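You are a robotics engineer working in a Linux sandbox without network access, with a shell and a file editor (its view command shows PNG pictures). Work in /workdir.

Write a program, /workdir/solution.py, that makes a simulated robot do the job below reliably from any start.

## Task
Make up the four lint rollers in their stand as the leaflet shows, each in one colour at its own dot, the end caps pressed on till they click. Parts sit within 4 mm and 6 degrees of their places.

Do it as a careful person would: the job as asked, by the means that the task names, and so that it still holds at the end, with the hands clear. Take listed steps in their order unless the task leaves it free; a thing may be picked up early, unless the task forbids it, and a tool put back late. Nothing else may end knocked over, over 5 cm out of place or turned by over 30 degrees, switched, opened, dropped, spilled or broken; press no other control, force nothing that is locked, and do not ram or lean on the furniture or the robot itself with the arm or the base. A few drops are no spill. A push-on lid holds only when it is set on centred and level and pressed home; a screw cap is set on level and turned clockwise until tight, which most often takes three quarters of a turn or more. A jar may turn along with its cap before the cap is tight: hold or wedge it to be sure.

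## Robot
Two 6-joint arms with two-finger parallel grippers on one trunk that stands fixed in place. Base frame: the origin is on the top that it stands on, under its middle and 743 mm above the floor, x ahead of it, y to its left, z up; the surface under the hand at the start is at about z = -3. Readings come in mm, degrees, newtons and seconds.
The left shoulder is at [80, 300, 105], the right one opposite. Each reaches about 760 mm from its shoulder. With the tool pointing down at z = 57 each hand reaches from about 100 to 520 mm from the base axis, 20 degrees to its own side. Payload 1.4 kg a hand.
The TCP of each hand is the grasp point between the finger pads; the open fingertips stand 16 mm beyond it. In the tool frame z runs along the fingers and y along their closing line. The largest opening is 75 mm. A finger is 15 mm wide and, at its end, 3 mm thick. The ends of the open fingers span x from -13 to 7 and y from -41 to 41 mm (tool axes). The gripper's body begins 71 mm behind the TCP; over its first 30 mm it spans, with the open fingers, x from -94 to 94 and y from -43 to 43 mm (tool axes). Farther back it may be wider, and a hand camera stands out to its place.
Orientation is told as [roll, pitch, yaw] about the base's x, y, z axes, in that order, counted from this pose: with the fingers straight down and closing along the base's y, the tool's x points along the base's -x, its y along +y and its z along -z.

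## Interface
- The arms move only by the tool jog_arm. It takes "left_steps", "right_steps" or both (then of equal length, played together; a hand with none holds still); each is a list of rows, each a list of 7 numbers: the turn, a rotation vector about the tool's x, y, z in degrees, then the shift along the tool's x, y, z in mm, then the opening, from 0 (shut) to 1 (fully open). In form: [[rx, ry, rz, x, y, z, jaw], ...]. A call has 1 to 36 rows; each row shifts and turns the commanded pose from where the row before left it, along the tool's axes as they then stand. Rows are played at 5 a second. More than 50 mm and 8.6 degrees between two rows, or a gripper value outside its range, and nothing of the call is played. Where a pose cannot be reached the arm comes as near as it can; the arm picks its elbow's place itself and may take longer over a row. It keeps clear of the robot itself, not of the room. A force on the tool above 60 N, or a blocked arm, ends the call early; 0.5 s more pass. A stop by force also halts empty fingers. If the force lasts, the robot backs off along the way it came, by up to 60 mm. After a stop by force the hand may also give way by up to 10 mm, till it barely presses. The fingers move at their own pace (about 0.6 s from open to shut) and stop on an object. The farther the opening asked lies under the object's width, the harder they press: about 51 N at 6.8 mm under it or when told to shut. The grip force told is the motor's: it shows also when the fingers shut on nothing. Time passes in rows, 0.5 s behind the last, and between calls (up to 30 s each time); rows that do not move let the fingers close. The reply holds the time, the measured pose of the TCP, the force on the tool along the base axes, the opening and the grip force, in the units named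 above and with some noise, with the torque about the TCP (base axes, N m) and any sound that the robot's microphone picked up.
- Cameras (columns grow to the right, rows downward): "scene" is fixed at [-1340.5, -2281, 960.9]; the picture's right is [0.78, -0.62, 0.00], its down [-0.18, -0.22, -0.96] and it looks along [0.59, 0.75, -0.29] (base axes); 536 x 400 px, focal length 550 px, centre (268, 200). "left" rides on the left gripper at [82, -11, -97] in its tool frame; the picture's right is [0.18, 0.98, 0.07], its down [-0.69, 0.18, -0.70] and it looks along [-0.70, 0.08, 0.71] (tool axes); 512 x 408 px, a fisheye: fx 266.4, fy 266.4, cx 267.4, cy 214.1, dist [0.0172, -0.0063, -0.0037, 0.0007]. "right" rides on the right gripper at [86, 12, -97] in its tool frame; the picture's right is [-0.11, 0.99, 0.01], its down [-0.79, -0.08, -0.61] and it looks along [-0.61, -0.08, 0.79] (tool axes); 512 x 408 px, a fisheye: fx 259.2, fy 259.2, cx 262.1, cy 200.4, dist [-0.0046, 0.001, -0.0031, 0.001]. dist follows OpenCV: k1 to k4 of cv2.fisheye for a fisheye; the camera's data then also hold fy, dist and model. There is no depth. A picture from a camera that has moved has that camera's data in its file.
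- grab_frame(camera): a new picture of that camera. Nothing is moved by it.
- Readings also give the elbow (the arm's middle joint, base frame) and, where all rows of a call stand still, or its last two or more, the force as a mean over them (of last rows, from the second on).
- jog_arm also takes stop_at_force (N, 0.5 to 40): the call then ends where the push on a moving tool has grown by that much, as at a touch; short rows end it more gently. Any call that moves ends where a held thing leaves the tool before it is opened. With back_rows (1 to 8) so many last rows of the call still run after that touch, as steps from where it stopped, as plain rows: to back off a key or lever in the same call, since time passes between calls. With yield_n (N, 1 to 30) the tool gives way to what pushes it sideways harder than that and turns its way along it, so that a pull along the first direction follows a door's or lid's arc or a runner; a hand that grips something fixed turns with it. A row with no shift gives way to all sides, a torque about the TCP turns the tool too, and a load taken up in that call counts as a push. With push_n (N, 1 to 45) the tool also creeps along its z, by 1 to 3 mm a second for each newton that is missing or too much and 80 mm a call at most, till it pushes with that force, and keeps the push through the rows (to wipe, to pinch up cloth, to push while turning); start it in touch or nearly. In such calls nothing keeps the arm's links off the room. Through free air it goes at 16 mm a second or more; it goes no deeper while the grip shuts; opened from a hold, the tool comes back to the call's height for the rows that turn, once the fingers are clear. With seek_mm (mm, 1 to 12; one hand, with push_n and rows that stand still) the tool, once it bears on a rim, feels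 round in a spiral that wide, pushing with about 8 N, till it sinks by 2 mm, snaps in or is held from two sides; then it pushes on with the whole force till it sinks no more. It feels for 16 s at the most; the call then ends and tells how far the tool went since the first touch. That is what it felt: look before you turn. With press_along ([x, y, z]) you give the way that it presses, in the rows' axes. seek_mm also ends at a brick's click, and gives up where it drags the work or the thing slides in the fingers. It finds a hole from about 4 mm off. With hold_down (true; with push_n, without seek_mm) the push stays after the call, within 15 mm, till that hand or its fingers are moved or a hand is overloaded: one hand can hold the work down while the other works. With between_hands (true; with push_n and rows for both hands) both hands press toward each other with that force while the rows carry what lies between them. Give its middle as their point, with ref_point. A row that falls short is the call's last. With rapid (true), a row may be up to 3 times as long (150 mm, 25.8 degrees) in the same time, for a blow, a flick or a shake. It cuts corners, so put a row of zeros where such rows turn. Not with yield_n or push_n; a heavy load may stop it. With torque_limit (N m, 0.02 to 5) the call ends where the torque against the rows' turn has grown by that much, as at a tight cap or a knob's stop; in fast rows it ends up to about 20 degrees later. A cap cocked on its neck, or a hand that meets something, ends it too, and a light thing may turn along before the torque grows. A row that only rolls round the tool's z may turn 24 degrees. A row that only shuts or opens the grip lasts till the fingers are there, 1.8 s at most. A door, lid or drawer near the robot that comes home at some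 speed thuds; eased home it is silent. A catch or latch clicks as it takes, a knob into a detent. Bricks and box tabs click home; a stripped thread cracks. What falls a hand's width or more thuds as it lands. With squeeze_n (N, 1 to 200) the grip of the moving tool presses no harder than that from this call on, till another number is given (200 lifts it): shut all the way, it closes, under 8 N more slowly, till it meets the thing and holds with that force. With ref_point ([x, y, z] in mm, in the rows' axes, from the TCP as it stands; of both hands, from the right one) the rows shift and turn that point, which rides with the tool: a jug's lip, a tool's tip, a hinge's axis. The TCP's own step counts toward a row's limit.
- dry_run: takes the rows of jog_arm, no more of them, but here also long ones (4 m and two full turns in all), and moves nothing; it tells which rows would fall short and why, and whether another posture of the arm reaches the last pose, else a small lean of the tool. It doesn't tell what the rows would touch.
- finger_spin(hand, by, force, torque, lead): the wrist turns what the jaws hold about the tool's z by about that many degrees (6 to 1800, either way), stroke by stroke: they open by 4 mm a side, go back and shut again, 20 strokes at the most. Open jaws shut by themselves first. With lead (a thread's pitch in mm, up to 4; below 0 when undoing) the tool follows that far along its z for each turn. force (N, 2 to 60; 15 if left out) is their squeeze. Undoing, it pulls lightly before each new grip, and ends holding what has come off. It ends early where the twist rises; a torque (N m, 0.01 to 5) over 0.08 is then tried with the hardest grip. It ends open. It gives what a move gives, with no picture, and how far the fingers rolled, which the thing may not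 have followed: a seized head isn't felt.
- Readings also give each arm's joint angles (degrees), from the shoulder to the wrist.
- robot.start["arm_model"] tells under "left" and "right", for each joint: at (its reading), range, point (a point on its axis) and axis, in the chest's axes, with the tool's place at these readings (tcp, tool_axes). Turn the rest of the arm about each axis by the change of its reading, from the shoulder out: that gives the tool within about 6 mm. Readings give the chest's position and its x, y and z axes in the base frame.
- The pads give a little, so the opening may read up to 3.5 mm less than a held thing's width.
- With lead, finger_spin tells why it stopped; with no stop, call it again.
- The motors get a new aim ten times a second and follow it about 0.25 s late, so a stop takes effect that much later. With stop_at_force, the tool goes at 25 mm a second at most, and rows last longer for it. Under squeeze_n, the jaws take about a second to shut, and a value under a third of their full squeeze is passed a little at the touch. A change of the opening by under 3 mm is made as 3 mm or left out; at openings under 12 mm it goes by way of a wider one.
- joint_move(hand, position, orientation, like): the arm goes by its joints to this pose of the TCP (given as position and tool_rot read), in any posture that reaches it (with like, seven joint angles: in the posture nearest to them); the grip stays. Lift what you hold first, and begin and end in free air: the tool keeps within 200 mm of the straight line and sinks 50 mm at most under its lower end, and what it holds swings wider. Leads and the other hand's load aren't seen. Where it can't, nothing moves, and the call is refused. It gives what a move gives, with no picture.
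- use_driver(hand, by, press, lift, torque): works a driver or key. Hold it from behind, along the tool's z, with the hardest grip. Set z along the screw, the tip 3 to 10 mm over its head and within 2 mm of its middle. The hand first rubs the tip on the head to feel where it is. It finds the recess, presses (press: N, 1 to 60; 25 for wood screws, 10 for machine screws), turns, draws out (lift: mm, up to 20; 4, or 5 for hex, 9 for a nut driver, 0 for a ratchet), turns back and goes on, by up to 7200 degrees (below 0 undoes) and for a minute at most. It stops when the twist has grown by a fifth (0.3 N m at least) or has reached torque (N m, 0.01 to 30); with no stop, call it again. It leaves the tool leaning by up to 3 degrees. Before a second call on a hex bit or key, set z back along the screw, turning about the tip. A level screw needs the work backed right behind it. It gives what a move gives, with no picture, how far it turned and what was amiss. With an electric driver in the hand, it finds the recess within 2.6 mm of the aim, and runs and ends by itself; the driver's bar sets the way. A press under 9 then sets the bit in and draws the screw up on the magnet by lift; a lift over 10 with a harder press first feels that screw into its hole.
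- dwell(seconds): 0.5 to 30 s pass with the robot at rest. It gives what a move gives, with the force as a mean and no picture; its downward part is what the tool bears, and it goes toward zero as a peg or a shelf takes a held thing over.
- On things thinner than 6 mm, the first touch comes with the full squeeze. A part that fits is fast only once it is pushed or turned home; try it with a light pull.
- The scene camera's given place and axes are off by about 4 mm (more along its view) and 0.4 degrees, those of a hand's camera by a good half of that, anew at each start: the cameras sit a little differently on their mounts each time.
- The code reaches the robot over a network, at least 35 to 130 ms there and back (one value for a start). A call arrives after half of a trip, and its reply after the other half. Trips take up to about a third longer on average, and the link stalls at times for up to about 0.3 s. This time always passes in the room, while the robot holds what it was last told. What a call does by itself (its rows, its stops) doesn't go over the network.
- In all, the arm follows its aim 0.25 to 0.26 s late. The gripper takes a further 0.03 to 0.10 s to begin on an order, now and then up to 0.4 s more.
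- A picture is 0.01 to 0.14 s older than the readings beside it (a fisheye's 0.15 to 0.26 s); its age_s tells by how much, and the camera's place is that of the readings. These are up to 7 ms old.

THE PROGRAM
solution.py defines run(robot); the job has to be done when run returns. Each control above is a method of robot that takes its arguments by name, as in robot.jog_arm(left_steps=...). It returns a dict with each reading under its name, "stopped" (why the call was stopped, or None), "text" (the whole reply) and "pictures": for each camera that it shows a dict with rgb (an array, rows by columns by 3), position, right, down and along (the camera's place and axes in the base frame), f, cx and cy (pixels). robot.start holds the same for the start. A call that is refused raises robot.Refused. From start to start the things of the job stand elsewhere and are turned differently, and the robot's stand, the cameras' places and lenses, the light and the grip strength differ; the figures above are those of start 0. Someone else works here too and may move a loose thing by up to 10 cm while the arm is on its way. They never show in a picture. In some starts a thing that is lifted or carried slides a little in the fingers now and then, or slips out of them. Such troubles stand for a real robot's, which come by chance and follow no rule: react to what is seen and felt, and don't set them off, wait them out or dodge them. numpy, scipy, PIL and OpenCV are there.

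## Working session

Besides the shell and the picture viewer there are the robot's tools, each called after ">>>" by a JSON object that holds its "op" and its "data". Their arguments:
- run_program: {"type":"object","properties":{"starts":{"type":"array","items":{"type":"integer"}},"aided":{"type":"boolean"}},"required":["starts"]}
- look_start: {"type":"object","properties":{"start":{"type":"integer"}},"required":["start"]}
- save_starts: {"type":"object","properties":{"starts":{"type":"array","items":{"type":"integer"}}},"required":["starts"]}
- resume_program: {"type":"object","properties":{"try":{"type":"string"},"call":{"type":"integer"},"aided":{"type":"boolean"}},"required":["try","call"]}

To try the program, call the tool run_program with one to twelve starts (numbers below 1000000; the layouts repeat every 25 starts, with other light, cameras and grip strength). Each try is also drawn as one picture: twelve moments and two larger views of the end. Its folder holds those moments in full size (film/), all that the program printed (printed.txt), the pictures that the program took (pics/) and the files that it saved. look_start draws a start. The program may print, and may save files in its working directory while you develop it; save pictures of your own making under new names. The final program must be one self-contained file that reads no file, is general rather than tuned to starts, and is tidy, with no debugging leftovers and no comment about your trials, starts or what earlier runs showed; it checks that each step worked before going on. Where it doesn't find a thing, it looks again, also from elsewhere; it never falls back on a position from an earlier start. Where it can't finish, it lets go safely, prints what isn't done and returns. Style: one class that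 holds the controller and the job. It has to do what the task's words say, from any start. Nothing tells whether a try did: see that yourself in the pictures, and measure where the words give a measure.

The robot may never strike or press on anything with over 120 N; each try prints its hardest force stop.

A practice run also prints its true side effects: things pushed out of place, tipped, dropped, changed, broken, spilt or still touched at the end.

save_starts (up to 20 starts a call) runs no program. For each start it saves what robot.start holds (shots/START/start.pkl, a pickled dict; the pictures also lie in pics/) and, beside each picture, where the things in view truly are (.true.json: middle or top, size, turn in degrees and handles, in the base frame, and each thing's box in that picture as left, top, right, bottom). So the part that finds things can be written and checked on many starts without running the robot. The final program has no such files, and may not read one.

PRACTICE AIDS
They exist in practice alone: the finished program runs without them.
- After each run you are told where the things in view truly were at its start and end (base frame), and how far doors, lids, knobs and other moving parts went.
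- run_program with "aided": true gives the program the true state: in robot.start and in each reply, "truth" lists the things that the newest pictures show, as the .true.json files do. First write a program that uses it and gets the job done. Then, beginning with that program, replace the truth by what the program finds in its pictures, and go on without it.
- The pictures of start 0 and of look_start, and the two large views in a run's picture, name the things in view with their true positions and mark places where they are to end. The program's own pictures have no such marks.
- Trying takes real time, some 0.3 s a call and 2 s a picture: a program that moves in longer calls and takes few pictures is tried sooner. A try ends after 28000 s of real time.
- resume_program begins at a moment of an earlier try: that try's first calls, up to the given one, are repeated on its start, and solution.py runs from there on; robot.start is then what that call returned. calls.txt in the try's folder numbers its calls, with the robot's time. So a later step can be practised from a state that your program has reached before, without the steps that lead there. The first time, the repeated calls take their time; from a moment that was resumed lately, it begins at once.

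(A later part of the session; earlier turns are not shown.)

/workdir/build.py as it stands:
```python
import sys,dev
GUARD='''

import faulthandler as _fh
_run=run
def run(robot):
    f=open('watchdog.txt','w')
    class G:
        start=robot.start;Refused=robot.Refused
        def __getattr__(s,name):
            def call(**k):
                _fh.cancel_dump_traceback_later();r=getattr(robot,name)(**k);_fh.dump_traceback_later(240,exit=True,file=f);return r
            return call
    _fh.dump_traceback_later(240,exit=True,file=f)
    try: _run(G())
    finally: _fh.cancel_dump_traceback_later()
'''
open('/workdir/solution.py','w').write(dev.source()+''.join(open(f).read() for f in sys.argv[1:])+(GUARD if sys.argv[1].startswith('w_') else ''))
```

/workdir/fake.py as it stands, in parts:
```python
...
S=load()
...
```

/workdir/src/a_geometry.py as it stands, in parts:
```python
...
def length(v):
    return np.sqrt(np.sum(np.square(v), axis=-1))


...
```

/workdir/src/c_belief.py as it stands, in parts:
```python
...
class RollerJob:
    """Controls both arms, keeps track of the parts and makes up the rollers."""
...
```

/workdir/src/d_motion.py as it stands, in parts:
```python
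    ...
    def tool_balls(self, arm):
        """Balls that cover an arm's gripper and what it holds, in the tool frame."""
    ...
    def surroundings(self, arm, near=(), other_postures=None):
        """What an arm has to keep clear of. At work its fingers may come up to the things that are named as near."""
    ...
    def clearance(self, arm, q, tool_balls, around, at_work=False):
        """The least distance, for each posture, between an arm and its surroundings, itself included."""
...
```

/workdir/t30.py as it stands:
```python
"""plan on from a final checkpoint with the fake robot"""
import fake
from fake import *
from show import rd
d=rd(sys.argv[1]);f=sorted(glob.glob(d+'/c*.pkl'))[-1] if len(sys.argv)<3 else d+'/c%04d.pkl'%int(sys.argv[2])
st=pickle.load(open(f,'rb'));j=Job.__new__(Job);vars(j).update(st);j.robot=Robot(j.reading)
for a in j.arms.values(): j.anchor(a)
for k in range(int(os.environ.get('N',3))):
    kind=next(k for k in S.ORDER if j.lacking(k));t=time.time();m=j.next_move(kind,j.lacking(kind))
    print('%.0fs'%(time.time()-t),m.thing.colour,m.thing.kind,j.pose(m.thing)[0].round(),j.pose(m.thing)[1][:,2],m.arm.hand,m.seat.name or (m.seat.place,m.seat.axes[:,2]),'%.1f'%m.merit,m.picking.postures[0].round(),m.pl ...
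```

```bash
cd /workdir && sed -i 's/vars(j).update(st);j.robot/vars(j).update(upgrade(st));j.robot/' t30.py && cat > t75.py <<'E'
"""route statistics when planning on from a checkpoint"""
import fake
from fake import *
old=S.RollerJob.route
def route(s,arm,goal):
    t=time.time();p=old(s,arm,goal);t=time.time()-t
    if p is None: print('   none %.1fs'%t);return p
    line=np.vstack([np.linspace(a,b,2+int(S.length((b-a)*S.JOINT_REACH)/10)) for a,b in zip(p,p[1:])]);g=s.clearance(arm,line,s.tool_balls(arm),s.surroundings(arm))
    print('   %s %.1fs legs %d len %d/%d ends %.0f %.0f mid %.0f'%(arm.hand,t,len(p)-1,len(line),S.length((p[0]-p[-1])*S.JOINT_REACH)/10,g[0],g[-1],g[9:-9].min() if len(g)>18 else 99));return p
S.RollerJob.route=route
exec(open('t30.py').read())
E
N=5 OMP_NUM_THREADS=1 timeout 300 python t75.py 028_14 293 | cut -c1-120
```

```text
0s blue handle [ 254. -353.   25.] [1.   0.09 0.01] right ('handle', 'blue') 3.4 [ -7.  25.  11.  69.   3. -12.] [ 74. -
   left 0.0s legs 1 len 15/13 ends 42 44 mid 99
   right 1.7s legs 4 len 116/84 ends 11 26 mid 27
   right 1.0s legs 3 len 104/77 ends 26 18 mid 26
1s green ring [380. 203.  -0.] [-0. -0.  1.] right ('ring', 'green') 2.7 [ 64.  55. -34.  35.  30.  37.] [ 39. -45.  50.
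   left 0.1s legs 2 len 59/47 ends 44 46 mid 39
   right 4.9s legs 7 len 115/70 ends 13 4 mid 10
   none 5.6s
   left 0.2s legs 2 len 63/45 ends 46 47 mid 42
   right 0.2s legs 2 len 70/61 ends 7 23 mid 41
   left 0.0s legs 1 len 47/45 ends 47 30 mid 47
1s orange ring [ 346. -266.    0.] [-0.  0.  1.] right ('ring', 'orange') 2.8 [ -3.   8.  31.  51. -30. -90.] [ 52.  -5.
   left 0.0s legs 1 len 50/48 ends 46 41 mid 44
   right 0.5s legs 3 len 92/58 ends 13 18 mid 27
   right 0.3s legs 2 len 57/45 ends 19 23 mid 45
0s blue ring [355. -99.   0.] [-0.  0.  1.] right ('ring', 'blue') 2.9 [ 21.   9.  37.  21. -40. -55.] [ 58. -27.  41.  
   left 0.0s legs 1 len 49/47 ends 41 47 mid 43
   right 0.6s legs 2 len 71/35 ends 18 8 mid 39
   right 0.4s legs 3 len 67/47 ends 18 23 mid 31
   left 0.0s legs 1 len 45/43 ends 47 34 mid 47
6s red ring [111.  65.   0.] [0. 0. 1.] right ('ring', 'red') 2.2 [ 76.  14.  24.  34. -25. -52.] [ 10. -35.  33.  63.  
   left 0.0s legs 1 len 46/44 ends 46 47 mid 47
   right 0.3s legs 2 len 52/43 ends 15 7 mid 30
   right 0.4s legs 3 len 71/48 ends 18 23 mid 37
   left 0.0s legs 1 len 2/0 ends 47 47 mid 99
```

```bash
cd /workdir && ls && wc src/* && cat mk.sh && cat ed.py
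```

```text
base.py
build.py
cam0.py
dev.py
dr.py
e1.py
ed.py
fake.py
kfit.py
kfit2.py
kin0.py
lay.py
lg.sh
main.py
mk.sh
mont.py
ortho.py
pics
runs
sfm.py
shots
show.py
slides.py
smoke.py
solution.py
src
st.py
start0
t1.py
t10.py
t11.py
t12.py
t13.py
t14.py
t15.py
t16.py
t17.py
t18.py
t19.py
t2.py
t20.py
t21.py
t22.py
t23.py
t24.py
t25.py
t26.py
t27.py
t28.py
t29.py
t3.py
t30.py
t31.py
t32.py
t33.py
t34.py
t35.py
t36.py
t37.py
t38.py
t39.py
t4.py
t40.py
t41.py
t42.py
t43.py
t44.py
t45.py
t46.py
t47.py
t48.py
t49.py
t5.py
t50.py
t51.py
t52.py
t6.py
t60.py
t61.py
t62.py
t63.py
t64.py
t65.py
t66.py
t67.py
t68.py
t69.py
t7.py
t70.py
t71.py
t72.py
t73.py
t74.py
t75.py
t8.py
t9.py
tmp
tt.sh
w_dev.py
w_fr.py
w_g2.py
w_guard.py
w_lag.py
w_survey.py
why.py
zoom.py
   367   2798  18740 src/a_geometry.py
   327   2338  18478 src/b_vision.py
   469   3174  27032 src/c_belief.py
   322   2149  18915 src/d_motion.py
   235   1810  14474 src/e_plan.py
   286   1534  14555 src/f_job.py
  2006  13803 112194 total
#!/bin/bash
# mk.sh [run_start call] : build the logging version, optionally resuming from a checkpoint
cd /workdir; python build.py w_dev.py
[ -n "$1" ] && sed -i "s#RESUME=None#RESUME='/workdir/runs/$1/c$(printf %04d $2).pkl'#" solution.py
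[ -n "$1" ] && python -c "import base64,zlib;print('CKPT=%r'%base64.b64encode(zlib.compress(open('runs/$1/c%04d.pkl'%$2,'rb').read())))" >> solution.py
[ -n "$SB" ] && sed -i "s#SETBACKS=3;#SETBACKS=$SB;#" solution.py
python -c "import solution" && grep -o "SETBACKS=[0-9]*;.*" solution.py
import re
def sub(f,a,b,n=1):
    p='/workdir/src/'+f;s=open(p).read();assert s.count(a)>=1,(f,a);assert n==0 or s.count(a)==n,(f,a,s.count(a));open(p,'w').write(s.replace(a,b))
def fn(f,name,new):
    p='/workdir/src/'+f;s=open(p).read()
    m=re.search(r'^( *)(@staticmethod\n *)?def '+name+r'\(.*\n((\1 +.*)?\n)*',s,re.M);assert m,name
    old=m.group(0);tail=old[len(old.rstrip('\n')):]
    open(p,'w').write(s.replace(old,new.strip('\n')+tail if new else ''))
```

```bash
cd /workdir && cat src/f_job.py
```

```text
    # ------------------------------------------------------------------------------------------ handling a part

    def watch(self, thing):
        """Look with both cameras. True if one sees the thing, False if it is missing, None if neither can tell."""
        seen = [self.look(arm).seen.get(thing.slot) for arm in sorted(self.arms.values(), key=lambda arm: not arm.held)]
        return True if True in seen else False if False in seen else None

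    def stand_by(self, arm, seat, placing, postures):
        """Take the other arm out of the way of this one's postures, to where it sees the seat from the side."""
        other = self.arms[OTHER[arm.hand]]
        mouth, heading = self.seat_pose(seat)[0] + Z * seat.entry, np.cross(placing.R[:, 1], Z)
        if not self.viewpoint(other, mouth, 210, 25, heading, np.vstack([postures, placing.postures, arm.q]), 25):
            self.withdraw(other)

    def pick_up(self, arm, thing, picking):
        """Take a part from where it rests, looking at it on the way in, and lift it."""
        def grasp(back):
            p, R = self.pose(thing)
            return p + R @ (picking.p - back * picking.R[:, 2]), R @ picking.R

        planned, hover = grasp(0)[0], grasp(BACK_OFF[thing.kind])
        self.attempt = arm, picking.postures[0]
        arm.jaw = min(picking.width + GRASP_ROOM, FULL_OPENING)
        self.travel(arm, joint_angles(arm, *hover))
        for back, tolerance in ((14, 2.5), (0, 1.1)):
            seen = self.study(self.still_picture(arm)).seen[thing.slot]
            if seen is False or (back and not seen) or length(grasp(0)[0] - planned) > 10:
                thing.missed += not seen
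                self.glide(arm, *hover)
                raise RuntimeError(f"the {thing.colour} {thing.kind} is not where it was")
            if not self.settle(arm, *grasp(back), tolerance):
                self.glide(arm, *hover)
                raise RuntimeError(f"the hand does not get to the {thing.colour} {thing.kind}")
        self.set_jaws(arm, 0, SQUEEZE[thing.kind])
        if abs(arm.opening + 1 - picking.width) > 5:
            self.set_jaws(arm, picking.width + GRASP_ROOM)
            self.loosen(thing, 3)
            self.glide(arm, *hover)
            raise RuntimeError(f"the fingers did not close on the {thing.colour} {thing.kind}")
        if picking.upended:
            thing.p, thing.R = thing.p + thing.R[:, 2] * HEIGHT[thing.kind] * self.scale, thing.R @ turn(0, 180)
        arm.held, arm.width, arm.origin = thing, picking.width, self.present_seat(thing)
        self.put(thing, "held", arm, *self.pose(thing), np.full(6, 0.2))
        self.loosen(thing, 1.2)
        thing.p[1] -= (thing.p - thing.R[:, 2] * (thing.p @ thing.R[:, 2]))[1]
        p, R = self.pose(arm)
        self.glide(arm, p + Z * LIFT, R)
        self.check_hold(arm)

    def check_hold(self, arm):
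        """Measure how a part sits in the fingers, where it may have tipped, or slid down or along its axis."""
        def support(p, slack):
            thing.p = p
            fit = self.fit_outline(view, thing, slack)
            return fit.support if fit else 0

        thing, view = arm.held, self.still_picture(arm)
        places = [thing.p] + [thing.p - way * slide for way in (thing.R[:, 2], self.pose(arm)[1][2])
                              for slide in np.arange(5, 0.15 * HEIGHT[thing.kind] + 10, 5)]
        supports = np.array([support(p, 1.5) for p in places])
        slid = supports.max() > max(supports[0] + 0.06, 0.45)
        tipped = supports[0] > support(places[0], 0) + 0.1
        thing.p = places[supports.argmax() if slid else 0]
        for times in (2 if slid or tipped else 0.5, 3, 5):
            self.loosen(thing, times)
            if self.study(view).seen[thing.slot]:
                break
            view = self.still_picture(arm)

    def carrying_pose(self, arm, seat, placing, height, offset=0):
        """The tool pose that holds the part as it is to rest in a seat, this far above the seat."""
        p, R = self.seat_pose(seat)
        axes = align(placing.R @ arm.held.R[:, 2], R[:, 2]) @ placing.R
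        return p + self.way_up(seat) * height + offset - axes @ arm.held.p, axes

    def offset_from(self, seat, thing):
        """How far a part's foot is above a seat, and its way aside from there."""
        offset, up = self.pose(thing)[0] - self.seat_pose(seat)[0], self.way_up(seat)
        return offset @ up, offset - up * (offset @ up)

    def engage(self, arm, seat, placing):
        """Line the held part up over the mouth of its seat and start it; where it catches, lift it and try again."""
        thing, bias = arm.held, np.zeros(3)
        play, depth = LINE_UP[thing.kind], min(seat.entry, 11)
        for attempt in range(14):
            self.glide(arm, *self.carrying_pose(arm, seat, placing, seat.entry + 9))
            if attempt:
                self.check_hold(arm)
            self.play(arm, [arm.command])
            if self.watch(thing) is False and attempt < 2:
                continue
            probe = turn(2, 137.5 * attempt) @ X * 0.5 * play * np.sqrt(max(attempt - 1, 0))
            for hop in range(7):
                self.glide(arm, *self.carrying_pose(arm, seat, placing, seat.entry + 11, 4 * placing.R[:, 1]))
                self.glide(arm, *self.carrying_pose(arm, seat, placing, seat.entry + 3, probe + bias))
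                miss = self.offset_from(seat, thing)[1] - probe
                if length(miss) < play * (1 + hop / 6):
                    break
                bias = np.clip(bias - 0.5 * miss, -3, 3)
            p, R = self.pose(arm)
            way = self.offset_from(seat, thing)[0] - seat.entry + depth
            self.glide(arm, p - way * self.seat_pose(seat)[1][:, 2], R, step=4, free=False)
            self.shake(seat)
            if self.offset_from(seat, thing)[0] < seat.entry - 0.4 * depth:
                self.watch(thing)
                height, aside = self.offset_from(seat, thing)
                if height < seat.entry - 0.4 * depth and length(aside) < 3.5:
                    return
        self.glide(arm, *self.carrying_pose(arm, seat, placing, seat.entry + ARRIVAL[thing.kind]))
        raise RuntimeError(f"the {thing.colour} {thing.kind} does not go on")

    def shake(self, seat):
        """What carries a seat may have shifted when it was touched."""
        self.loosen(self.stand, 0.15)
        for thing in self.located() if seat.rest == "threaded" else []:
            if thing is seat.parent or thing.parent is seat.parent:
                self.loosen(thing, 0.5)

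    def lower(self, arm, seat, placing):
        """Lower the held part toward its seat, as far as planned or as the arm reaches."""
        heights = np.arange(placing.slide - 1, self.offset_from(seat, arm.held)[0] - 2, 2)
        heights = [height for height in heights
                   if joint_room(arm, joint_angles(arm, *self.carrying_pose(arm, seat, placing, height))) > -4.5]
        for height in heights[::15][::-1]:
            self.glide(arm, *self.carrying_pose(arm, seat, placing, height), step=8, free=False)

    def back_off(self, arm, distance, upward):
        """Draw the open fingers away from a part: upward, or as nearly backward as the arm can."""
        p, R = self.pose(arm)
        goals = p + distance * unit(np.linspace(Z if upward else -R[:, 2], Z, 6))
        room = joint_room(arm, joint_angles(arm, goals, R[None]))
        self.glide(arm, goals[np.minimum(room, -3).argmax()], R)

    def set_down(self, arm, seat):
        """Bring the held part to a seat, lower it, let go and see that it sits there."""
        thing = arm.held
        placing = self.placing_as_held(arm, seat)
        if placing.merit == -np.inf:
            raise RuntimeError(f"the {thing.colour} {thing.kind} can't be brought to its seat as it is held")
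        self.attempt = arm, placing.postures[0]
        arrival = self.carrying_pose(arm, seat, placing, seat.entry + ARRIVAL[thing.kind])
        self.travel(arm, joint_angles(arm, *arrival))
        self.check_hold(arm)
        if seat.entry:
            if self.arms[OTHER[arm.hand]].watched is None:
                self.stand_by(arm, seat, placing, arm.q)
            self.engage(arm, seat, placing)
        self.lower(arm, seat, placing)
        self.set_jaws(arm, arm.width + RELEASE_ROOM)
        arm.held = None
        self.put(thing, seat.rest, seat.parent, *self.seat_pose(seat), LANDING[seat.rest])
        thing.seat = seat.name
        self.shake(seat)
        self.back_off(arm, BACK_OFF[thing.kind], placing.upward)
        self.play(arm, [arm.command])
        if not self.watch(thing) or abs(self.offset_from(seat, thing)[0]) > 3.5:
            raise RuntimeError(f"the {thing.colour} {thing.kind} does not sit in its seat")

    def push_down(self, arm):
        """Push straight down with the fingertips, harder and harder till there is a click; True if there was one."""
        def fingertips():
            p, R = self.read_pose(arm.hand)
            return p + R @ FINGERTIPS

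        spot, chain, rest = fingertips(), arm_chain(AS_READ[arm.hand], arm.q), arm.command
        steering, commands, self.clicked = np.zeros(3), [rest], False
        try:
            for force in PUSHES:
                commands.append(rest + deflection(chain, spot, steering - Z * force))
                self.play(arm, np.linspace(*commands[-2:], 3)[1:])
                drift = (fingertips() - spot) * [1, 1, 0]
                if self.clicked or length(drift) > 14:
                    break
                steering -= 0.25 * drift
        except RuntimeError:
            commands = [rest]
        self.play(arm, commands[::-1])
        return self.clicked

    def press_on(self, cap):
        """Press a cap home with the shut fingertips on its middle."""
        def over_cap(height):
            p, R = self.pose(cap)
            return p + R[:, 2] * HEIGHT["cap"] * self.scale + Z * height - pressing.R @ FINGERTIPS, pressing.R

        seat = self.seat(*cap.seat)
        arm, pressing = self.best_pressing(cap)
        self.attempt = arm, pressing.postures[0]
        self.stand_by(arm, seat, pressing, arm.q)
        arm.jaw = 0
        self.travel(arm, joint_angles(arm, *over_cap(28)))
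        self.study(self.still_picture(arm))
        self.glide(arm, *over_cap(10))
        self.play(arm, [arm.command])
        if not self.watch(cap):
            raise RuntimeError(f"the {cap.colour} cap is not on its roller")
        if not self.settle(arm, *over_cap(4), 1.0, FINGERTIPS):
            raise RuntimeError(f"the fingertips do not get to the {cap.colour} cap")
        self.glide(arm, *over_cap(-3), free=False)
        cap.home = self.push_down(arm)
        self.glide(arm, *over_cap(28), free=False)
        self.shake(seat)
        self.covariance[cap.slot + 2, cap.slot + 2] += 9
        self.play(arm, [arm.command])
        self.watch(cap)
        if not cap.home:
            raise RuntimeError(f"the {cap.colour} cap did not click")

    # ------------------------------------------------------------------------------------------ the whole job

    def lacking(self, kind):
        """The colours of the rollers that don't have their part of this kind yet."""
        return [colour for colour in COLOURS
                if not self.occupant(kind, colour) or self.occupant(kind, colour).colour not in (colour, "grey")]

    def loose_caps(self):
        return [thing for thing in self.things if thing.kind == "cap" and thing.seat and not thing.home]

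    def carry_out(self, move):
        self.stand_by(move.arm, move.seat, move.placing, move.picking.postures)
        self.pick_up(move.arm, move.thing, move.picking)
        self.set_down(move.arm, move.seat)

    def put_back(self, arm):
        """Free a hand after a setback: set down what it still holds, or note that this has slipped out."""
        thing = arm.held
        if arm.opening < arm.width - 6:
            arm.held = None
            self.put(thing, "lying", None, self.pose(thing)[0] * [1, 1, 0], np.eye(3), np.ones(6))
            thing.missed = 2
            return
        for seat in [arm.origin] + self.spare_seats(thing):
            if self.placing_as_held(arm, seat).merit > -np.inf:
                self.set_down(arm, seat)
                return
        raise RuntimeError(f"there is no place to set down the {thing.colour} {thing.kind}")

    def inspect(self):
        """Look at each roller once more; True if nothing is missing from any."""
        for colour in COLOURS:
            self.look_at(self.seat_pose(self.seat("core", colour))[0] + Z * 60)
        return all(thing.missed < 2 for thing in self.things)

    def work(self):
        """Fit the parts in the leaflet's order, and take up again after each setback."""
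        self.survey()
        setbacks = 0
        for _ in range(70):
            self.attempt = None
            try:
                for arm in self.arms.values():
                    if arm.held:
                        self.put_back(arm)
                self.search()
                kind = next((kind for kind in ORDER if self.lacking(kind)), None)
                if self.loose_caps():
                    self.press_on(self.loose_caps()[0])
                elif kind:
                    self.carry_out(self.next_move(kind, self.lacking(kind)))
                elif self.inspect():
                    return
            except (RuntimeError, self.robot.Refused) as setback:
                print("Setback:", setback)
                if self.attempt:
                    self.attempt[0].failures.append(self.attempt[1])
                setbacks += 1
                if setbacks > SETBACKS:
                    raise

    def run(self):
        """Do the job; in any case end with the hands empty and clear, and tell what isn't done."""
        try:
            self.work()
        except (RuntimeError, self.robot.Refused) as error:
            print("Stopped:", error)
        for arm in 2 * list(self.arms.values()):
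            try:
                if arm.held:
                    self.put_back(arm)
                self.withdraw(arm)
            except (RuntimeError, self.robot.Refused) as error:
                print("While clearing away:", error)
        undone = [f"no {kind} at {', '.join(self.lacking(kind))}" for kind in ORDER if self.lacking(kind)]
        undone += [f"the {cap.colour} cap has not clicked" for cap in self.loose_caps()]
        print("Not done: " + "; ".join(undone) if undone else "All four rollers are made up.")
```

```bash
cd /workdir && cat src/c_belief.py
```

```text
# ---------------------------------------------------------------------------------------------------- the job

# The filter holds both arms' errors, the bench's height, the kit's scale and then six values for each thing.
BENCH, SCALE = 2 * len(ARM_ERRORS), 2 * len(ARM_ERRORS) + 1

# How much a thing may shift and turn when it is brushed, by how it rests.
GIVE = {"standing": [2, 2, 0.02, 0.02, 0.02, 0.7], "lying": [2, 2, 0.7, 0.7, 0.7, 1.5],
        "held": [1.5, 0.3, 1.5, 0.5, 3, 0.5], "socketed": [0.5, 0.5, 0.05, 0.8, 0.8, 0],
        "threaded": [0.5, 0.5, 0.1, 0.5, 0.5, 0]}
LANDING = {"standing": [1.5, 1.5, 9, 0.02, 0.02, 0], "lying": [3, 3, 2, 1.5, 1.5, 2],
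           "socketed": [0.8, 0.8, 2, 1.2, 1.2, 0], "threaded": [0.6, 0.6, 2, 0.5, 0.5, 0]}

# For each kind of part, in the leaflet's order: the height of its seat, how far above that it starts to engage, how
# much higher it arrives, how well it has to be lined up, how far it may slide down by itself, how far the fingers
# back off from it and how hard they hold it.
ORDER = ("handle", "ring", "core", "refill", "cap")
SEAT_HEIGHT = dict(zip(ORDER, (11.8, 91, 101.5, 101.3, 205.2)))
ENTRY = dict(zip(ORDER, (29.4, 120, 109.5, 99.9, 5.8)))
ARRIVAL = dict(zip(ORDER, (22, 22, 18, 28, 18)))
LINE_UP = dict(zip(ORDER, (1.2, 1.1, 1.1, 0.7, 0.9)))
SLIDES = dict(zip(ORDER, ([0, 10, 16], [10, 20, 30, 40, 50, 65, 80], [0, 20, 40, 60], [0, 20, 40, 60], [0])))
BACK_OFF = dict(zip(ORDER, (50, 50, 65, 65, 35)))
SQUEEZE = dict(zip(ORDER, (35, 30, 25, 18, 30)))
WEIGHT = dict(zip(ORDER, (0.3, 0.12, 0.3, 0.3, 0.12)))
PUSHES = np.arange(4, 53, 4.0)
GRASP_ROOM, RELEASE_ROOM, LIFT, BERTH, EASY, SETBACKS, WORK_WIDTH = 22, 16, 46, 32, 2.2, 16, 1240

# The first pictures: the arm's swing to its own side, the tool's reach and height, its tilt and its turn.
SURVEY = ((0, 310, 160, 0, 15), (33, 290, 160, 0, -20), (35, 185, 160, 0, 5), (-3, 175, 160, 0, 15),
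          (-42, 175, 160, 0, 0), (-72, 200, 160, 0, -10), (-70, 300, 160, 0, -15), (-58, 370, 165, 5, 25),
          (-38, 280, 160, 0, -15), (-30, 270, 225, 22, 10), (-24, 380, 170, 8, 20))
SEARCH = [(x, y, 0) for y in (120, 280, -30, -190, 400, -380, -540) for x in (120, 280, 440, 590)
          if x < 500 or y > 0]

# Directions in the tool frame in which a hand camera sees past its own fingers.
GLANCES = unit(np.array([[-0.45, 0, 1], [-0.45, -0.45, 1], [-0.45, 0.45, 1], [-0.9, 0, 1]]))


class RollerJob:
    """Controls both arms, keeps track of the parts and makes up the rollers."""

    def __init__(self, robot):
        self.robot = robot
        self.reading = robot.start
        self.random = np.random.default_rng(0)
        self.arms = {}
        for index, hand in enumerate(SIDE):
            p, R = self.read_pose(hand)
            picture = robot.start["pictures"][hand]
            axes = Rotation.from_matrix(np.column_stack([picture[key] for key in ("right", "down", "along")]))
            self.arms[hand] = Record(
                kind="arm", hand=hand, slot=index * len(ARM_ERRORS), errors=ARM_ERRORS.copy(), held=None,
                mount=(R.T @ (picture["position"] - p), R.T @ axes.as_matrix()), q=joint_angles(AS_READ[hand], p, R),
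                opening=FULL_OPENING, jaw=FULL_OPENING, aim=None, command=None, slack=np.zeros(6), watched=None,
                palettes=[], failures=[], lag=LAG.copy(), lag_covariance=LAG_SPREAD[:, None] ** 2 * np.eye(4))
        self.bench, self.scale, self.clicked, self.attempt = -3.0, 1.0, False, None
        self.covariance = np.diag(np.r_[ARM_SPREAD, ARM_SPREAD, 6, 0.06] ** 2)
        self.things, self.boxes, self.trays, self.stand, self.bare = [], [], [], None, None

    # ------------------------------------------------------------------------------------------ what is believed

    def read_pose(self, hand):
        R = Rotation.from_euler("xyz", self.reading[hand + "_tool_rot"], degrees=True).as_matrix()
        return np.array(self.reading[hand + "_position"]), R @ TOOL_DOWN

    def take_reading(self, reading):
        """Adopt a reply's readings. What was known of an arm's errors in its last posture fades as it moves."""
        self.reading = reading
        for arm in self.arms.values():
            q = joint_angles(AS_READ[arm.hand], *self.read_pose(arm.hand))
            moved = np.where(np.abs(q - arm.q).max() > 0.15, q - arm.q, 0)
            kept, span = np.exp(-length(moved) / 10), slice(arm.slot + PLAY.start, arm.slot + STRAY.stop)
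            arm.errors[PLAY.start:STRAY.stop] *= kept
            self.covariance[span] *= kept
            self.covariance[:, span] *= kept
            self.doubt(arm, np.sqrt(1 - kept ** 2))
            arm.slack = np.clip(arm.slack + moved / 0.13, -1, 1)
            arm.q, arm.opening = q, reading[arm.hand + "_opening"]

    def doubt(self, arm, times):
        """Become less sure of the errors that an arm has in its present posture."""
        span = slice(arm.slot + PLAY.start, arm.slot + STRAY.stop)
        self.covariance[span, span] += np.diag(ARM_SPREAD[PLAY.start:STRAY.stop] * times) ** 2

    @staticmethod
    def error_weights(arm, q):
        """How much each of an arm's joint errors counts in a posture."""
        torques = gravity_torques(arm_chain(arm, q))
        backlash = np.clip(torques * [0, 0, 0, 16, 16, 16] - arm.slack, -1, 1)
        return np.array([np.ones(6), torques, backlash, np.ones(6)])

    def joint_errors(self, arm, q):
        return np.sum(self.error_weights(arm, q) * arm.errors[:PLAY.stop].reshape(4, 6), 0)

    def pose(self, body):
        """The believed pose of an arm's tool or of a thing; None stands for the base."""
        if body is None:
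            return np.zeros(3), np.eye(3)
        if body.kind == "arm":
            chain = arm_chain(body, self.posture(body))
            return chain.p, chain.R
        p, R = self.pose(body.parent)
        return p + R @ body.p, R @ body.R

    @staticmethod
    def camera_mount(arm):
        error = arm.errors[MOUNT]
        return arm.mount[0] + error[:3], rotation(error[3:]) @ arm.mount[1]

    def place_view(self, view):
        """Give a picture the believed pose of its camera."""
        (p, R), mount = self.pose(view.arm), self.camera_mount(view.arm)
        view.p, view.R = p + R @ mount[0], R @ mount[1]

    def sensitivity(self, body, point):
        """How a point on an arm's tool or on a thing shifts and turns with each value of the filter."""
        if body is None:
            return np.zeros((6, len(self.covariance)))
        if body.kind == "arm":
            M = self.sensitivity(None, point)
            jacobian = arm_jacobian(arm_chain(body, self.posture(body)), point)
            M[:, body.slot:body.slot + PLAY.stop] = np.tile(jacobian, 4) * self.error_weights(body, body.q).ravel()
            M[:3, body.slot + STRAY.start:body.slot + STRAY.stop] = np.eye(3)
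            M[:, body.slot + BASE.start:body.slot + BASE.stop] = twist_map(SHOULDER[body.hand], np.eye(3), point)
            return M
        M = self.sensitivity(body.parent, point)
        M[:, body.slot:body.slot + 6] = twist_map(self.pose(body)[0], self.pose(body.parent)[1], point)
        return M

    def seen_sensitivity(self, view, thing):
        """The same for a thing as a camera sees it, with the kit's scale as a seventh row."""
        point, mount = self.pose(thing)[0], view.arm.slot + MOUNT.start
        M = self.sensitivity(thing, point) - self.sensitivity(view.arm, point)
        M[:, mount:mount + 6] -= twist_map(view.p, self.pose(view.arm)[1], point)
        return np.vstack([M, np.eye(len(self.covariance))[SCALE]])

    def forget(self, slot, spread):
        span = slice(slot, slot + len(spread))
        self.covariance[span] = self.covariance[:, span] = 0
        self.covariance[span, span] = np.diag(np.square(spread))

    @staticmethod
    def give(thing):
        """The ways, as columns, in which a thing may shift and turn by itself; a held one turns about the TCP."""
        return twist_map(thing.p * (thing.rest != "held"), np.eye(3), thing.p) * GIVE[thing.rest]

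    def loosen(self, thing, times=1.0):
        span = slice(thing.slot, thing.slot + 6)
        self.covariance[span, span] += self.give(thing) @ self.give(thing).T * times ** 2

    def surprise(self, H, miss, noise):
        return miss @ np.linalg.solve(H @ self.covariance @ H.T + noise, miss)

    def correct(self, H, miss, noise):
        """One step of the Kalman filter."""
        gain = np.linalg.solve(H @ self.covariance @ H.T + noise, H @ self.covariance).T
        step = gain @ miss
        self.covariance -= gain @ H @ self.covariance
        self.covariance = (self.covariance + self.covariance.T) / 2
        self.bench += step[BENCH]
        self.scale += step[SCALE]
        for arm in self.arms.values():
            arm.errors += step[arm.slot:arm.slot + len(ARM_ERRORS)]
        for thing in self.things:
            thing.p = thing.p + step[thing.slot:thing.slot + 3]
            thing.R = rotation(step[thing.slot + 3:thing.slot + 6]) @ thing.R

    def put(self, thing, rest, parent, p, R, spread):
        """Believe that a thing rests this way on a parent, at about this pose in the base frame."""
        origin, axes = self.pose(parent)
        thing.rest, thing.parent, thing.p, thing.R, thing.missed = rest, parent, axes.T @ (p - origin), axes.T @ R, 0
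        thing.seat, thing.home = None, False
        self.forget(thing.slot, spread)
        if rest == "standing":
            H = np.zeros((1, len(self.covariance)))
            H[0, thing.slot + 2], H[0, BENCH] = 1, -1
            self.correct(H, np.array([self.bench - thing.p[2]]), np.array([[0.01]]))

    def add_thing(self, kind, colour):
        thing = Record(kind=kind, colour=colour, slot=len(self.covariance), rest=None, parent=None, p=np.zeros(3),
                       R=np.eye(3), seat=None, home=False, missed=0)
        self.covariance = np.pad(self.covariance, (0, 6))
        self.things.append(thing)
        return thing

    def located(self):
        """The things whose place is known; the rollers' parts are lost along with their stand."""
        return [thing for thing in self.things if thing.rest and (self.stand.rest or not thing.seat)]

    # ------------------------------------------------------------------------------------------ seeing

    def visible(self, view, thing, points):
        """Which points of a thing neither the robot nor another thing hides in a picture."""
        clear = sample(view.lit, pixels_of(view, points), cv2.INTER_NEAREST) > 0
        for arm in self.arms.values():
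            p, R = self.pose(arm)
            for corners in gripper_pieces(arm.opening):
                clear &= ~hidden_by_piece(corners, (view.p - p) @ R, (points - p) @ R, 0 if thing is arm.held else 2)
            balls = HAND_BALLS[:0] if arm is view.arm else gripper_balls(0, arm.mount[0])[:-2 * len(FINGER_BALLS)]
            centres, radii = arm_balls(arm, self.posture(arm)[None], balls)
            clear &= ~hidden_by_balls(centres[0], radii, view.p, points)
        for centre, R, half in self.boxes:
            eye, local = (view.p - centre) @ R + X * half, (points - centre) @ R + X * half
            crossing = eye + (local - eye) * eye[0] / (eye[0] - local[:, :1])
            clear &= (local[:, 0] * eye[0] > 0) | (np.abs(crossing) > half).any(1)
        for other in self.located():
            if other is not thing:
                p, R = self.pose(other)
                eye, local = (view.p - p) @ R / self.scale, (points - p) @ R / self.scale
                for profile, place, _ in solids_of(other):
                    half = profile.max(0) * [1, 0.5]
                    near = clear & hidden_by_balls((place + Z * half[1])[None], length(half) + 9, eye, local)
                    if near.any():
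                        clear[near] = ~hidden_by_solid(profile, eye - place, local[near] - place)
        return clear

    def expected_edges(self, view, thing, change=np.zeros(7)):
        """The visible outline of a thing whose pose and scale are changed a little, and how it moves with them."""
        p, R = self.pose(thing)
        p, R, scale = p + change[:3], rotation(change[3:6]) @ R, self.scale + change[6]
        eye, rows = (view.p - p) @ R / scale, []
        for profile, place, tint in solids_of(thing):
            spacing = max(1.6, length(eye - place - Z * profile[:, 1].mean()) * 3 / view.lens["f"])
            points, tangents, outward, creases = outline(profile, eye - place, spacing, tint == "grey")
            across = unit(np.cross(tangents, points + place - eye))
            across *= np.sign(np.sum(across * outward, 1))[:, None]
            open_view = ~hidden_by_solid(profile, eye - place, points + 0.15 * across)
            rows.append(np.column_stack([(points + place) @ R.T * scale + p, tangents @ R.T, across @ R.T, creases,
                                         np.full(len(points), TINTS.index(tint))])[open_view])
        rows = np.vstack(rows)
        whole = len(rows)
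        rows = rows[self.visible(view, thing, rows[:, :3])]
        points = rows[:, :3]
        pixels = pixels_of(view, points)
        rates = np.stack([(pixels_of(view, points + 0.01 * axis) - pixels) / 0.01 for axis in (X, Y, Z)], -1)
        normals = unit(np.einsum("nij,nj->ni", rates, rows[:, 3:6]))[:, ::-1] * [1, -1]
        normals *= np.sign(np.einsum("ni,nij,nj->n", normals, rates, rows[:, 6:9]))[:, None]
        pull = np.einsum("ni,nij->nj", normals, rates)
        jacobian = np.column_stack([pull, np.cross(points - p, pull) * DEGREE, np.sum(pull * (points - p), 1) / scale])
        return Record(points=points, pixels=pixels, normals=normals, jacobian=jacobian, creases=rows[:, 9] > 0,
                      tints=rows[:, 10].astype(int), share=len(rows) / max(whole, 1))

    def fit_outline(self, view, thing, slack):
        """Lay a thing's outline onto a picture. Gives how much of it is found and what that measures; else None."""
        H = self.seen_sensitivity(view, thing)
        give = H[:, thing.slot:thing.slot + 6] @ self.give(thing) * slack
        values, vectors = np.linalg.eigh(H @ self.covariance @ H.T + give @ give.T)
        root = 1.5 * vectors * np.sqrt(np.maximum(values, 0))
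        change = np.zeros(7)
        for attempt in range(4):
            edge = self.expected_edges(view, thing, root @ change)
            if len(edge.pixels) < 14:
                return None
            jacobian = edge.jacobian @ root
            reach = 3 if attempt else int(np.clip(2 * np.percentile(length(jacobian), 90), 3, 30))
            offsets, merit = edge_candidates(view, edge, reach)
            offsets += (jacobian @ change)[:, None]
            starts = change + np.vstack([np.zeros(7), self.random.normal(0, 0.7, (2 * reach - 6, 7))])
            before = change
            change, offsets, weights = match_edges(jacobian, offsets, merit, starts,
                                                   np.geomspace(max(reach / 3.5, 1.3), 0.6, 7))
            if np.abs(jacobian @ (change - before)).max() < 1.5:
                break
        found = weights > 0.17
        precision = weights * found / 0.3 ** 2 * min(1, 50 / max(found.sum(), 1))
        girth, heights = length(edge.jacobian[:, :3]), edge.points @ self.pose(thing)[1][:, 2]
        flaws = [0.2 * ~edge.creases, 0.15 * edge.normals, 0.03 * girth, 0.002 * girth * (heights - heights.mean())]
        A = np.column_stack([edge.jacobian, offsets, *flaws])
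        normal = A.T * precision @ A + np.diag([0] * 8 + [1] * 5)
        normal -= normal[:, 8:] @ np.linalg.solve(normal[8:, 8:], normal[8:])
        values, vectors = np.linalg.eigh(normal[:7, :7])
        values, vectors = values[values > 1e-4], vectors[:, values > 1e-4]
        rows = (vectors * np.sqrt(values)).T
        floor = rows * [0.1, 0.1, 0.1, 0.05, 0.05, 0.05, 0.002]
        support = min(found.mean(), 2 * np.mean(found & own_paint(view, edge, offsets - jacobian @ before)))
        return Record(support=support, count=found.sum(), share=edge.share, edge=edge, found=found,
                      measurement=(rows @ H, vectors.T @ normal[:7, 7] / np.sqrt(values),
                                   np.eye(len(rows)) + floor @ floor.T))

    def track(self, view, thing, slack):
        """Refine the belief by a thing's outline. True if it is seen, False if it is missing, None if out of view.

        The slack tells how far the thing may have shifted; with much of it, a clear outline is believed anywhere.
        """
        self.place_view(view)
        p, R = self.pose(thing)
        ends = np.array([p + R @ (place + Z * height) * self.scale for profile, place, _ in solids_of(thing)
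                         for height in np.linspace(0, profile[:, 1].max(), 4)])
        in_view = sample(view.lit, pixels_of(view, ends)).any() and length(ends - view.p).min() < 520
        fit = in_view and self.fit_outline(view, thing, slack)
        if not fit or (fit.share < 0.25 and (len(fit.found) < 24 or fit.support < 0.62 or slack > 1)):
            return None
        H, miss, noise = fit.measurement
        if fit.support < 0.45 or fit.count < 12 or self.surprise(H, miss, noise) > 30:
            afar = thing.rest == "held" and thing is not view.arm.held
            if afar or slack < 1 or fit.support < 0.62 or fit.share < 0.45 or fit.count < 23:
                painted = thing.colour in COLOURS and own_paint(view, self.expected_edges(view, thing)).mean() > 0.5
                return None if fit.share < 0.6 or len(fit.found) < 30 or painted else False
            self.loosen(thing, slack)
        self.correct(H, miss, noise * max(1, self.surprise(H, miss, noise) / 12) ** 2)
        return True

    def picture(self, arm):
        view = develop(self.robot.grab_frame(camera=arm.hand)["pictures"][arm.hand], self.camera_mount(arm),
                       arm.opening, arm.palettes)
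        view.arm, view.reading, view.slack = arm, self.reading, arm.slack
        self.place_view(view)
        return view

    def study(self, view):
        """Track all things in a picture, those that are best known first, and note what was seen of each.

        Where several are off their places, it may be the camera that is. What is off even so has shifted by itself.
        """
        things = sorted(self.located(), key=lambda thing: np.trace(self.covariance[thing.slot:, thing.slot:][:3, :3]))
        view.seen = {thing.slot: self.track(view, thing, 0.3) for thing in things}
        if sum(view.seen[thing.slot] is False and not thing.missed for thing in things) >= 2:
            self.doubt(view.arm, 7)
            self.loosen(self.stand)
            things.sort(key=lambda thing: not view.seen[thing.slot])
            view.seen = {thing.slot: self.track(view, thing, 0.3) for thing in things}
        for thing in self.located():
            seen = view.seen[thing.slot] = view.seen[thing.slot] or self.track(view, thing, 3)
            thing.missed = 0 if seen else thing.missed + (seen is False)
        self.place_view(view)
        return view

    def look(self, arm):
        return self.study(self.picture(arm))

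    def revisit(self, views):
        """Yield earlier pictures, each with the arms believed to stand as they then did."""
        now, slacks = self.reading, [arm.slack for arm in self.arms.values()]
        for view in views:
            self.take_reading(view.reading)
            view.arm.slack = view.slack
            self.place_view(view)
            yield view
        self.take_reading(now)
        for arm, slack in zip(self.arms.values(), slacks):
            arm.slack = slack

    # ------------------------------------------------------------------------------------------ finding the parts

    def rough_calibration(self, views):
        """Find the arms' joint offsets and the bench's height from the coloured discs that several pictures show."""
        blobs = [blob for view in views for blob in round_blobs(view)]
        arms = list(self.arms.values())
        for tolerance in (40, 15):
            groups = [best for best, *_ in gather_blobs(blobs, self.bench, tolerance).values() if len(best.blobs) > 1]
            if len(groups) < 3:
                return
            heights = np.array([group.place[2] - self.bench for group in groups])
            sights = {arm.hand: [] for arm in arms}
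            for view in self.revisit(views):
                q = view.arm.q + self.joint_errors(view.arm, view.arm.q) - view.arm.errors[OFFSET]
                sights[view.arm.hand] += [[i, *q, *view.arm.mount[1] @ pixel_rays(view.lens, blob.centre)]
                                          for i, group in enumerate(groups) for blob in group.blobs
                                          if blob.view is view]

            def misses(x):
                places = np.column_stack([x[19:].reshape(-1, 2), heights + x[18]])
                out = [[(x[18] + 3) / 6]]
                for arm, errors in zip(arms, x[:18].reshape(2, 9)):
                    rows = np.array(sights[arm.hand]).reshape(-1, 10)
                    chain = arm_chain(arm, rows[:, 1:7] + errors[:6])
                    lines = np.einsum("ni,nij->nj", places[rows[:, 0].astype(int)] - chain.p, chain.R)
                    out += [(unit(lines - arm.mount[0] - errors[6:]) - rows[:, 7:]).ravel() / 0.006,
                            errors / np.r_[ARM_SPREAD[OFFSET], ARM_SPREAD[MOUNT][:3]]]
                return np.concatenate(out)

            start = np.r_[np.zeros(18), self.bench, np.ravel([group.place[:2] for group in groups])]
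            x = least_squares(misses, start, loss="soft_l1", f_scale=1.5, x_scale="jac", max_nfev=60).x
            self.bench = x[18]
            for arm, errors in zip(arms, x[:18].reshape(2, 9)):
                arm.errors[OFFSET], arm.errors[MOUNT][:3] = errors[:6], errors[6:]
                if len(sights[arm.hand]) > 10:
                    self.forget(arm.slot, np.minimum(ARM_SPREAD[OFFSET], 0.5))
            list(self.revisit(views))
        self.forget(BENCH, [2.0])

    def find_stand(self, views, groups):
        """Place the stand by its row of four dots; the sockets are on the side where its plate is wider."""
        dots = row_of_dots(groups)
        if dots is None:
            return
        middle = dots.mean(0)
        along = unit(np.linalg.svd(dots - middle)[2][0] * [1, 1, 0])
        shares, _ = tint_shares(views, middle[2])
        plate = [sample(shares["bench"], (dots + side * 40 * np.cross(Z, along) - BENCH_GRID[0, 0])[:, 1::-1] / CELL)
                 for side in (1, -1)]
        along *= 1 if plate[0].sum() > plate[1].sum() else -1
        if self.stand.order is None:
            self.scale = np.ptp(dots @ along) / (3 * SOCKET_PITCH)
            self.forget(SCALE, [0.01])
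        self.stand.order = [COLOURS[i] for i in np.argsort(dots @ along)]
        R = np.column_stack([along, np.cross(Z, along), Z])
        foot = middle * [1, 1, 0] + Z * self.bench - R[:, 1] * DOT_ROW * self.scale
        self.put(self.stand, "standing", None, foot, R, [3, 3, 9, 0.02, 0.02, 1])

    def confirm(self, thing, rest, p, R, views):
        """Try a place for a missing thing, and keep it only if its outline shows there in the pictures."""
        spread = [3, 3, 9, 0.02, 0.02, 0] if rest == "standing" else [4, 4, 2, 1.5, 1.5, 2]
        self.put(thing, rest, None, p, R, spread)
        nearest = sorted(views, key=lambda view: length(view.p - p))[:8]
        fits = [self.fit_outline(view, thing, 0) for view in self.revisit(nearest)]
        supports = [fit.support for fit in fits if fit and fit.share > 0.5]
        if not supports or np.median(supports) < (0.66 if thing.colour == "grey" else 0.55):
            thing.rest = None
        return bool(thing.rest)

    def vacant(self, place):
        """Whether a place lies in the robot's part of the bench and is taken by nothing that is known."""
        point = place[None] * [1, 1, 0] + Z * (self.bench + 5)
        return abs(place[1]) < WORK_WIDTH / 2 and all(distance(point, *shape)[0] > 8 for arm in self.arms.values()
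                                                      for distance, shape, _ in self.surroundings(arm).shapes)

    def missing(self, *kinds):
        return [thing for thing in self.things if not thing.rest and (thing.kind in kinds or not kinds)]

    def find_handles(self, views):
        """Look for handles at the height at which they lie on their tray, and then on the bench."""
        for height in self.bench + np.array([25, 12]) * self.scale:
            shares = self.missing("handle") and tint_shares(views, height)[0]
            for thing in self.missing("handle"):
                line = lying_handle(shares[thing.colour], self.scale)
                if line:
                    self.confirm(thing, "lying", line[0] + Z * height, align(Z, line[1]), views)

    def find_tubes(self, views):
        """Look for cores and refills that stand, and then for those that have fallen over."""
        for kind, foot in upright_tubes(views, self.bench, self.scale) if self.missing("core", "refill") else []:
            if self.missing(kind) and self.vacant(foot):
                self.confirm(self.missing(kind)[0], "standing", foot, np.eye(3), views)
        for thing in self.missing("core", "refill"):
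            for foot, axis in lying_tubes(views, thing.kind, self.bench, self.scale):
                if self.vacant(foot + 50 * axis) and self.confirm(thing, "lying", foot, align(Z, axis), views):
                    break

    def find_discs(self, views, groups):
        """Give rings and caps the places of their blobs. As they can look alike, the best attested go first."""
        claims = [(thing, group) for thing in self.missing("ring", "cap")
                  for group in groups.get((thing.kind, thing.colour), [])]
        for thing, group in sorted(claims, key=lambda claim: -len(claim[1].blobs)):
            foot = group.place * [1, 1, 0] + Z * self.bench
            if not thing.rest and all(length(self.pose(other)[0] - foot) > 22 for other in self.located()):
                self.confirm(thing, "standing", foot, np.eye(3), views)

    def find_missing(self, views):
        """Search pictures for all things whose place isn't known."""
        sought = self.missing()
        groups = gather_blobs([blob for view in self.revisit(views) for blob in round_blobs(view)], self.bench, 12)
        if not self.stand.rest:
            self.find_stand(views, groups)
        self.find_handles(views)
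        self.find_tubes(views)
        self.find_discs(views, groups)
        for view in self.revisit(views):
            for thing in sought:
                if thing.rest:
                    self.track(view, thing, 0)

    def list_parts(self):
        self.stand = self.add_thing("stand", "black")
        self.stand.order = None
        for kind in ORDER:
            for colour in COLOURS:
                self.add_thing(kind, "grey" if kind in ("core", "refill") else colour)
```

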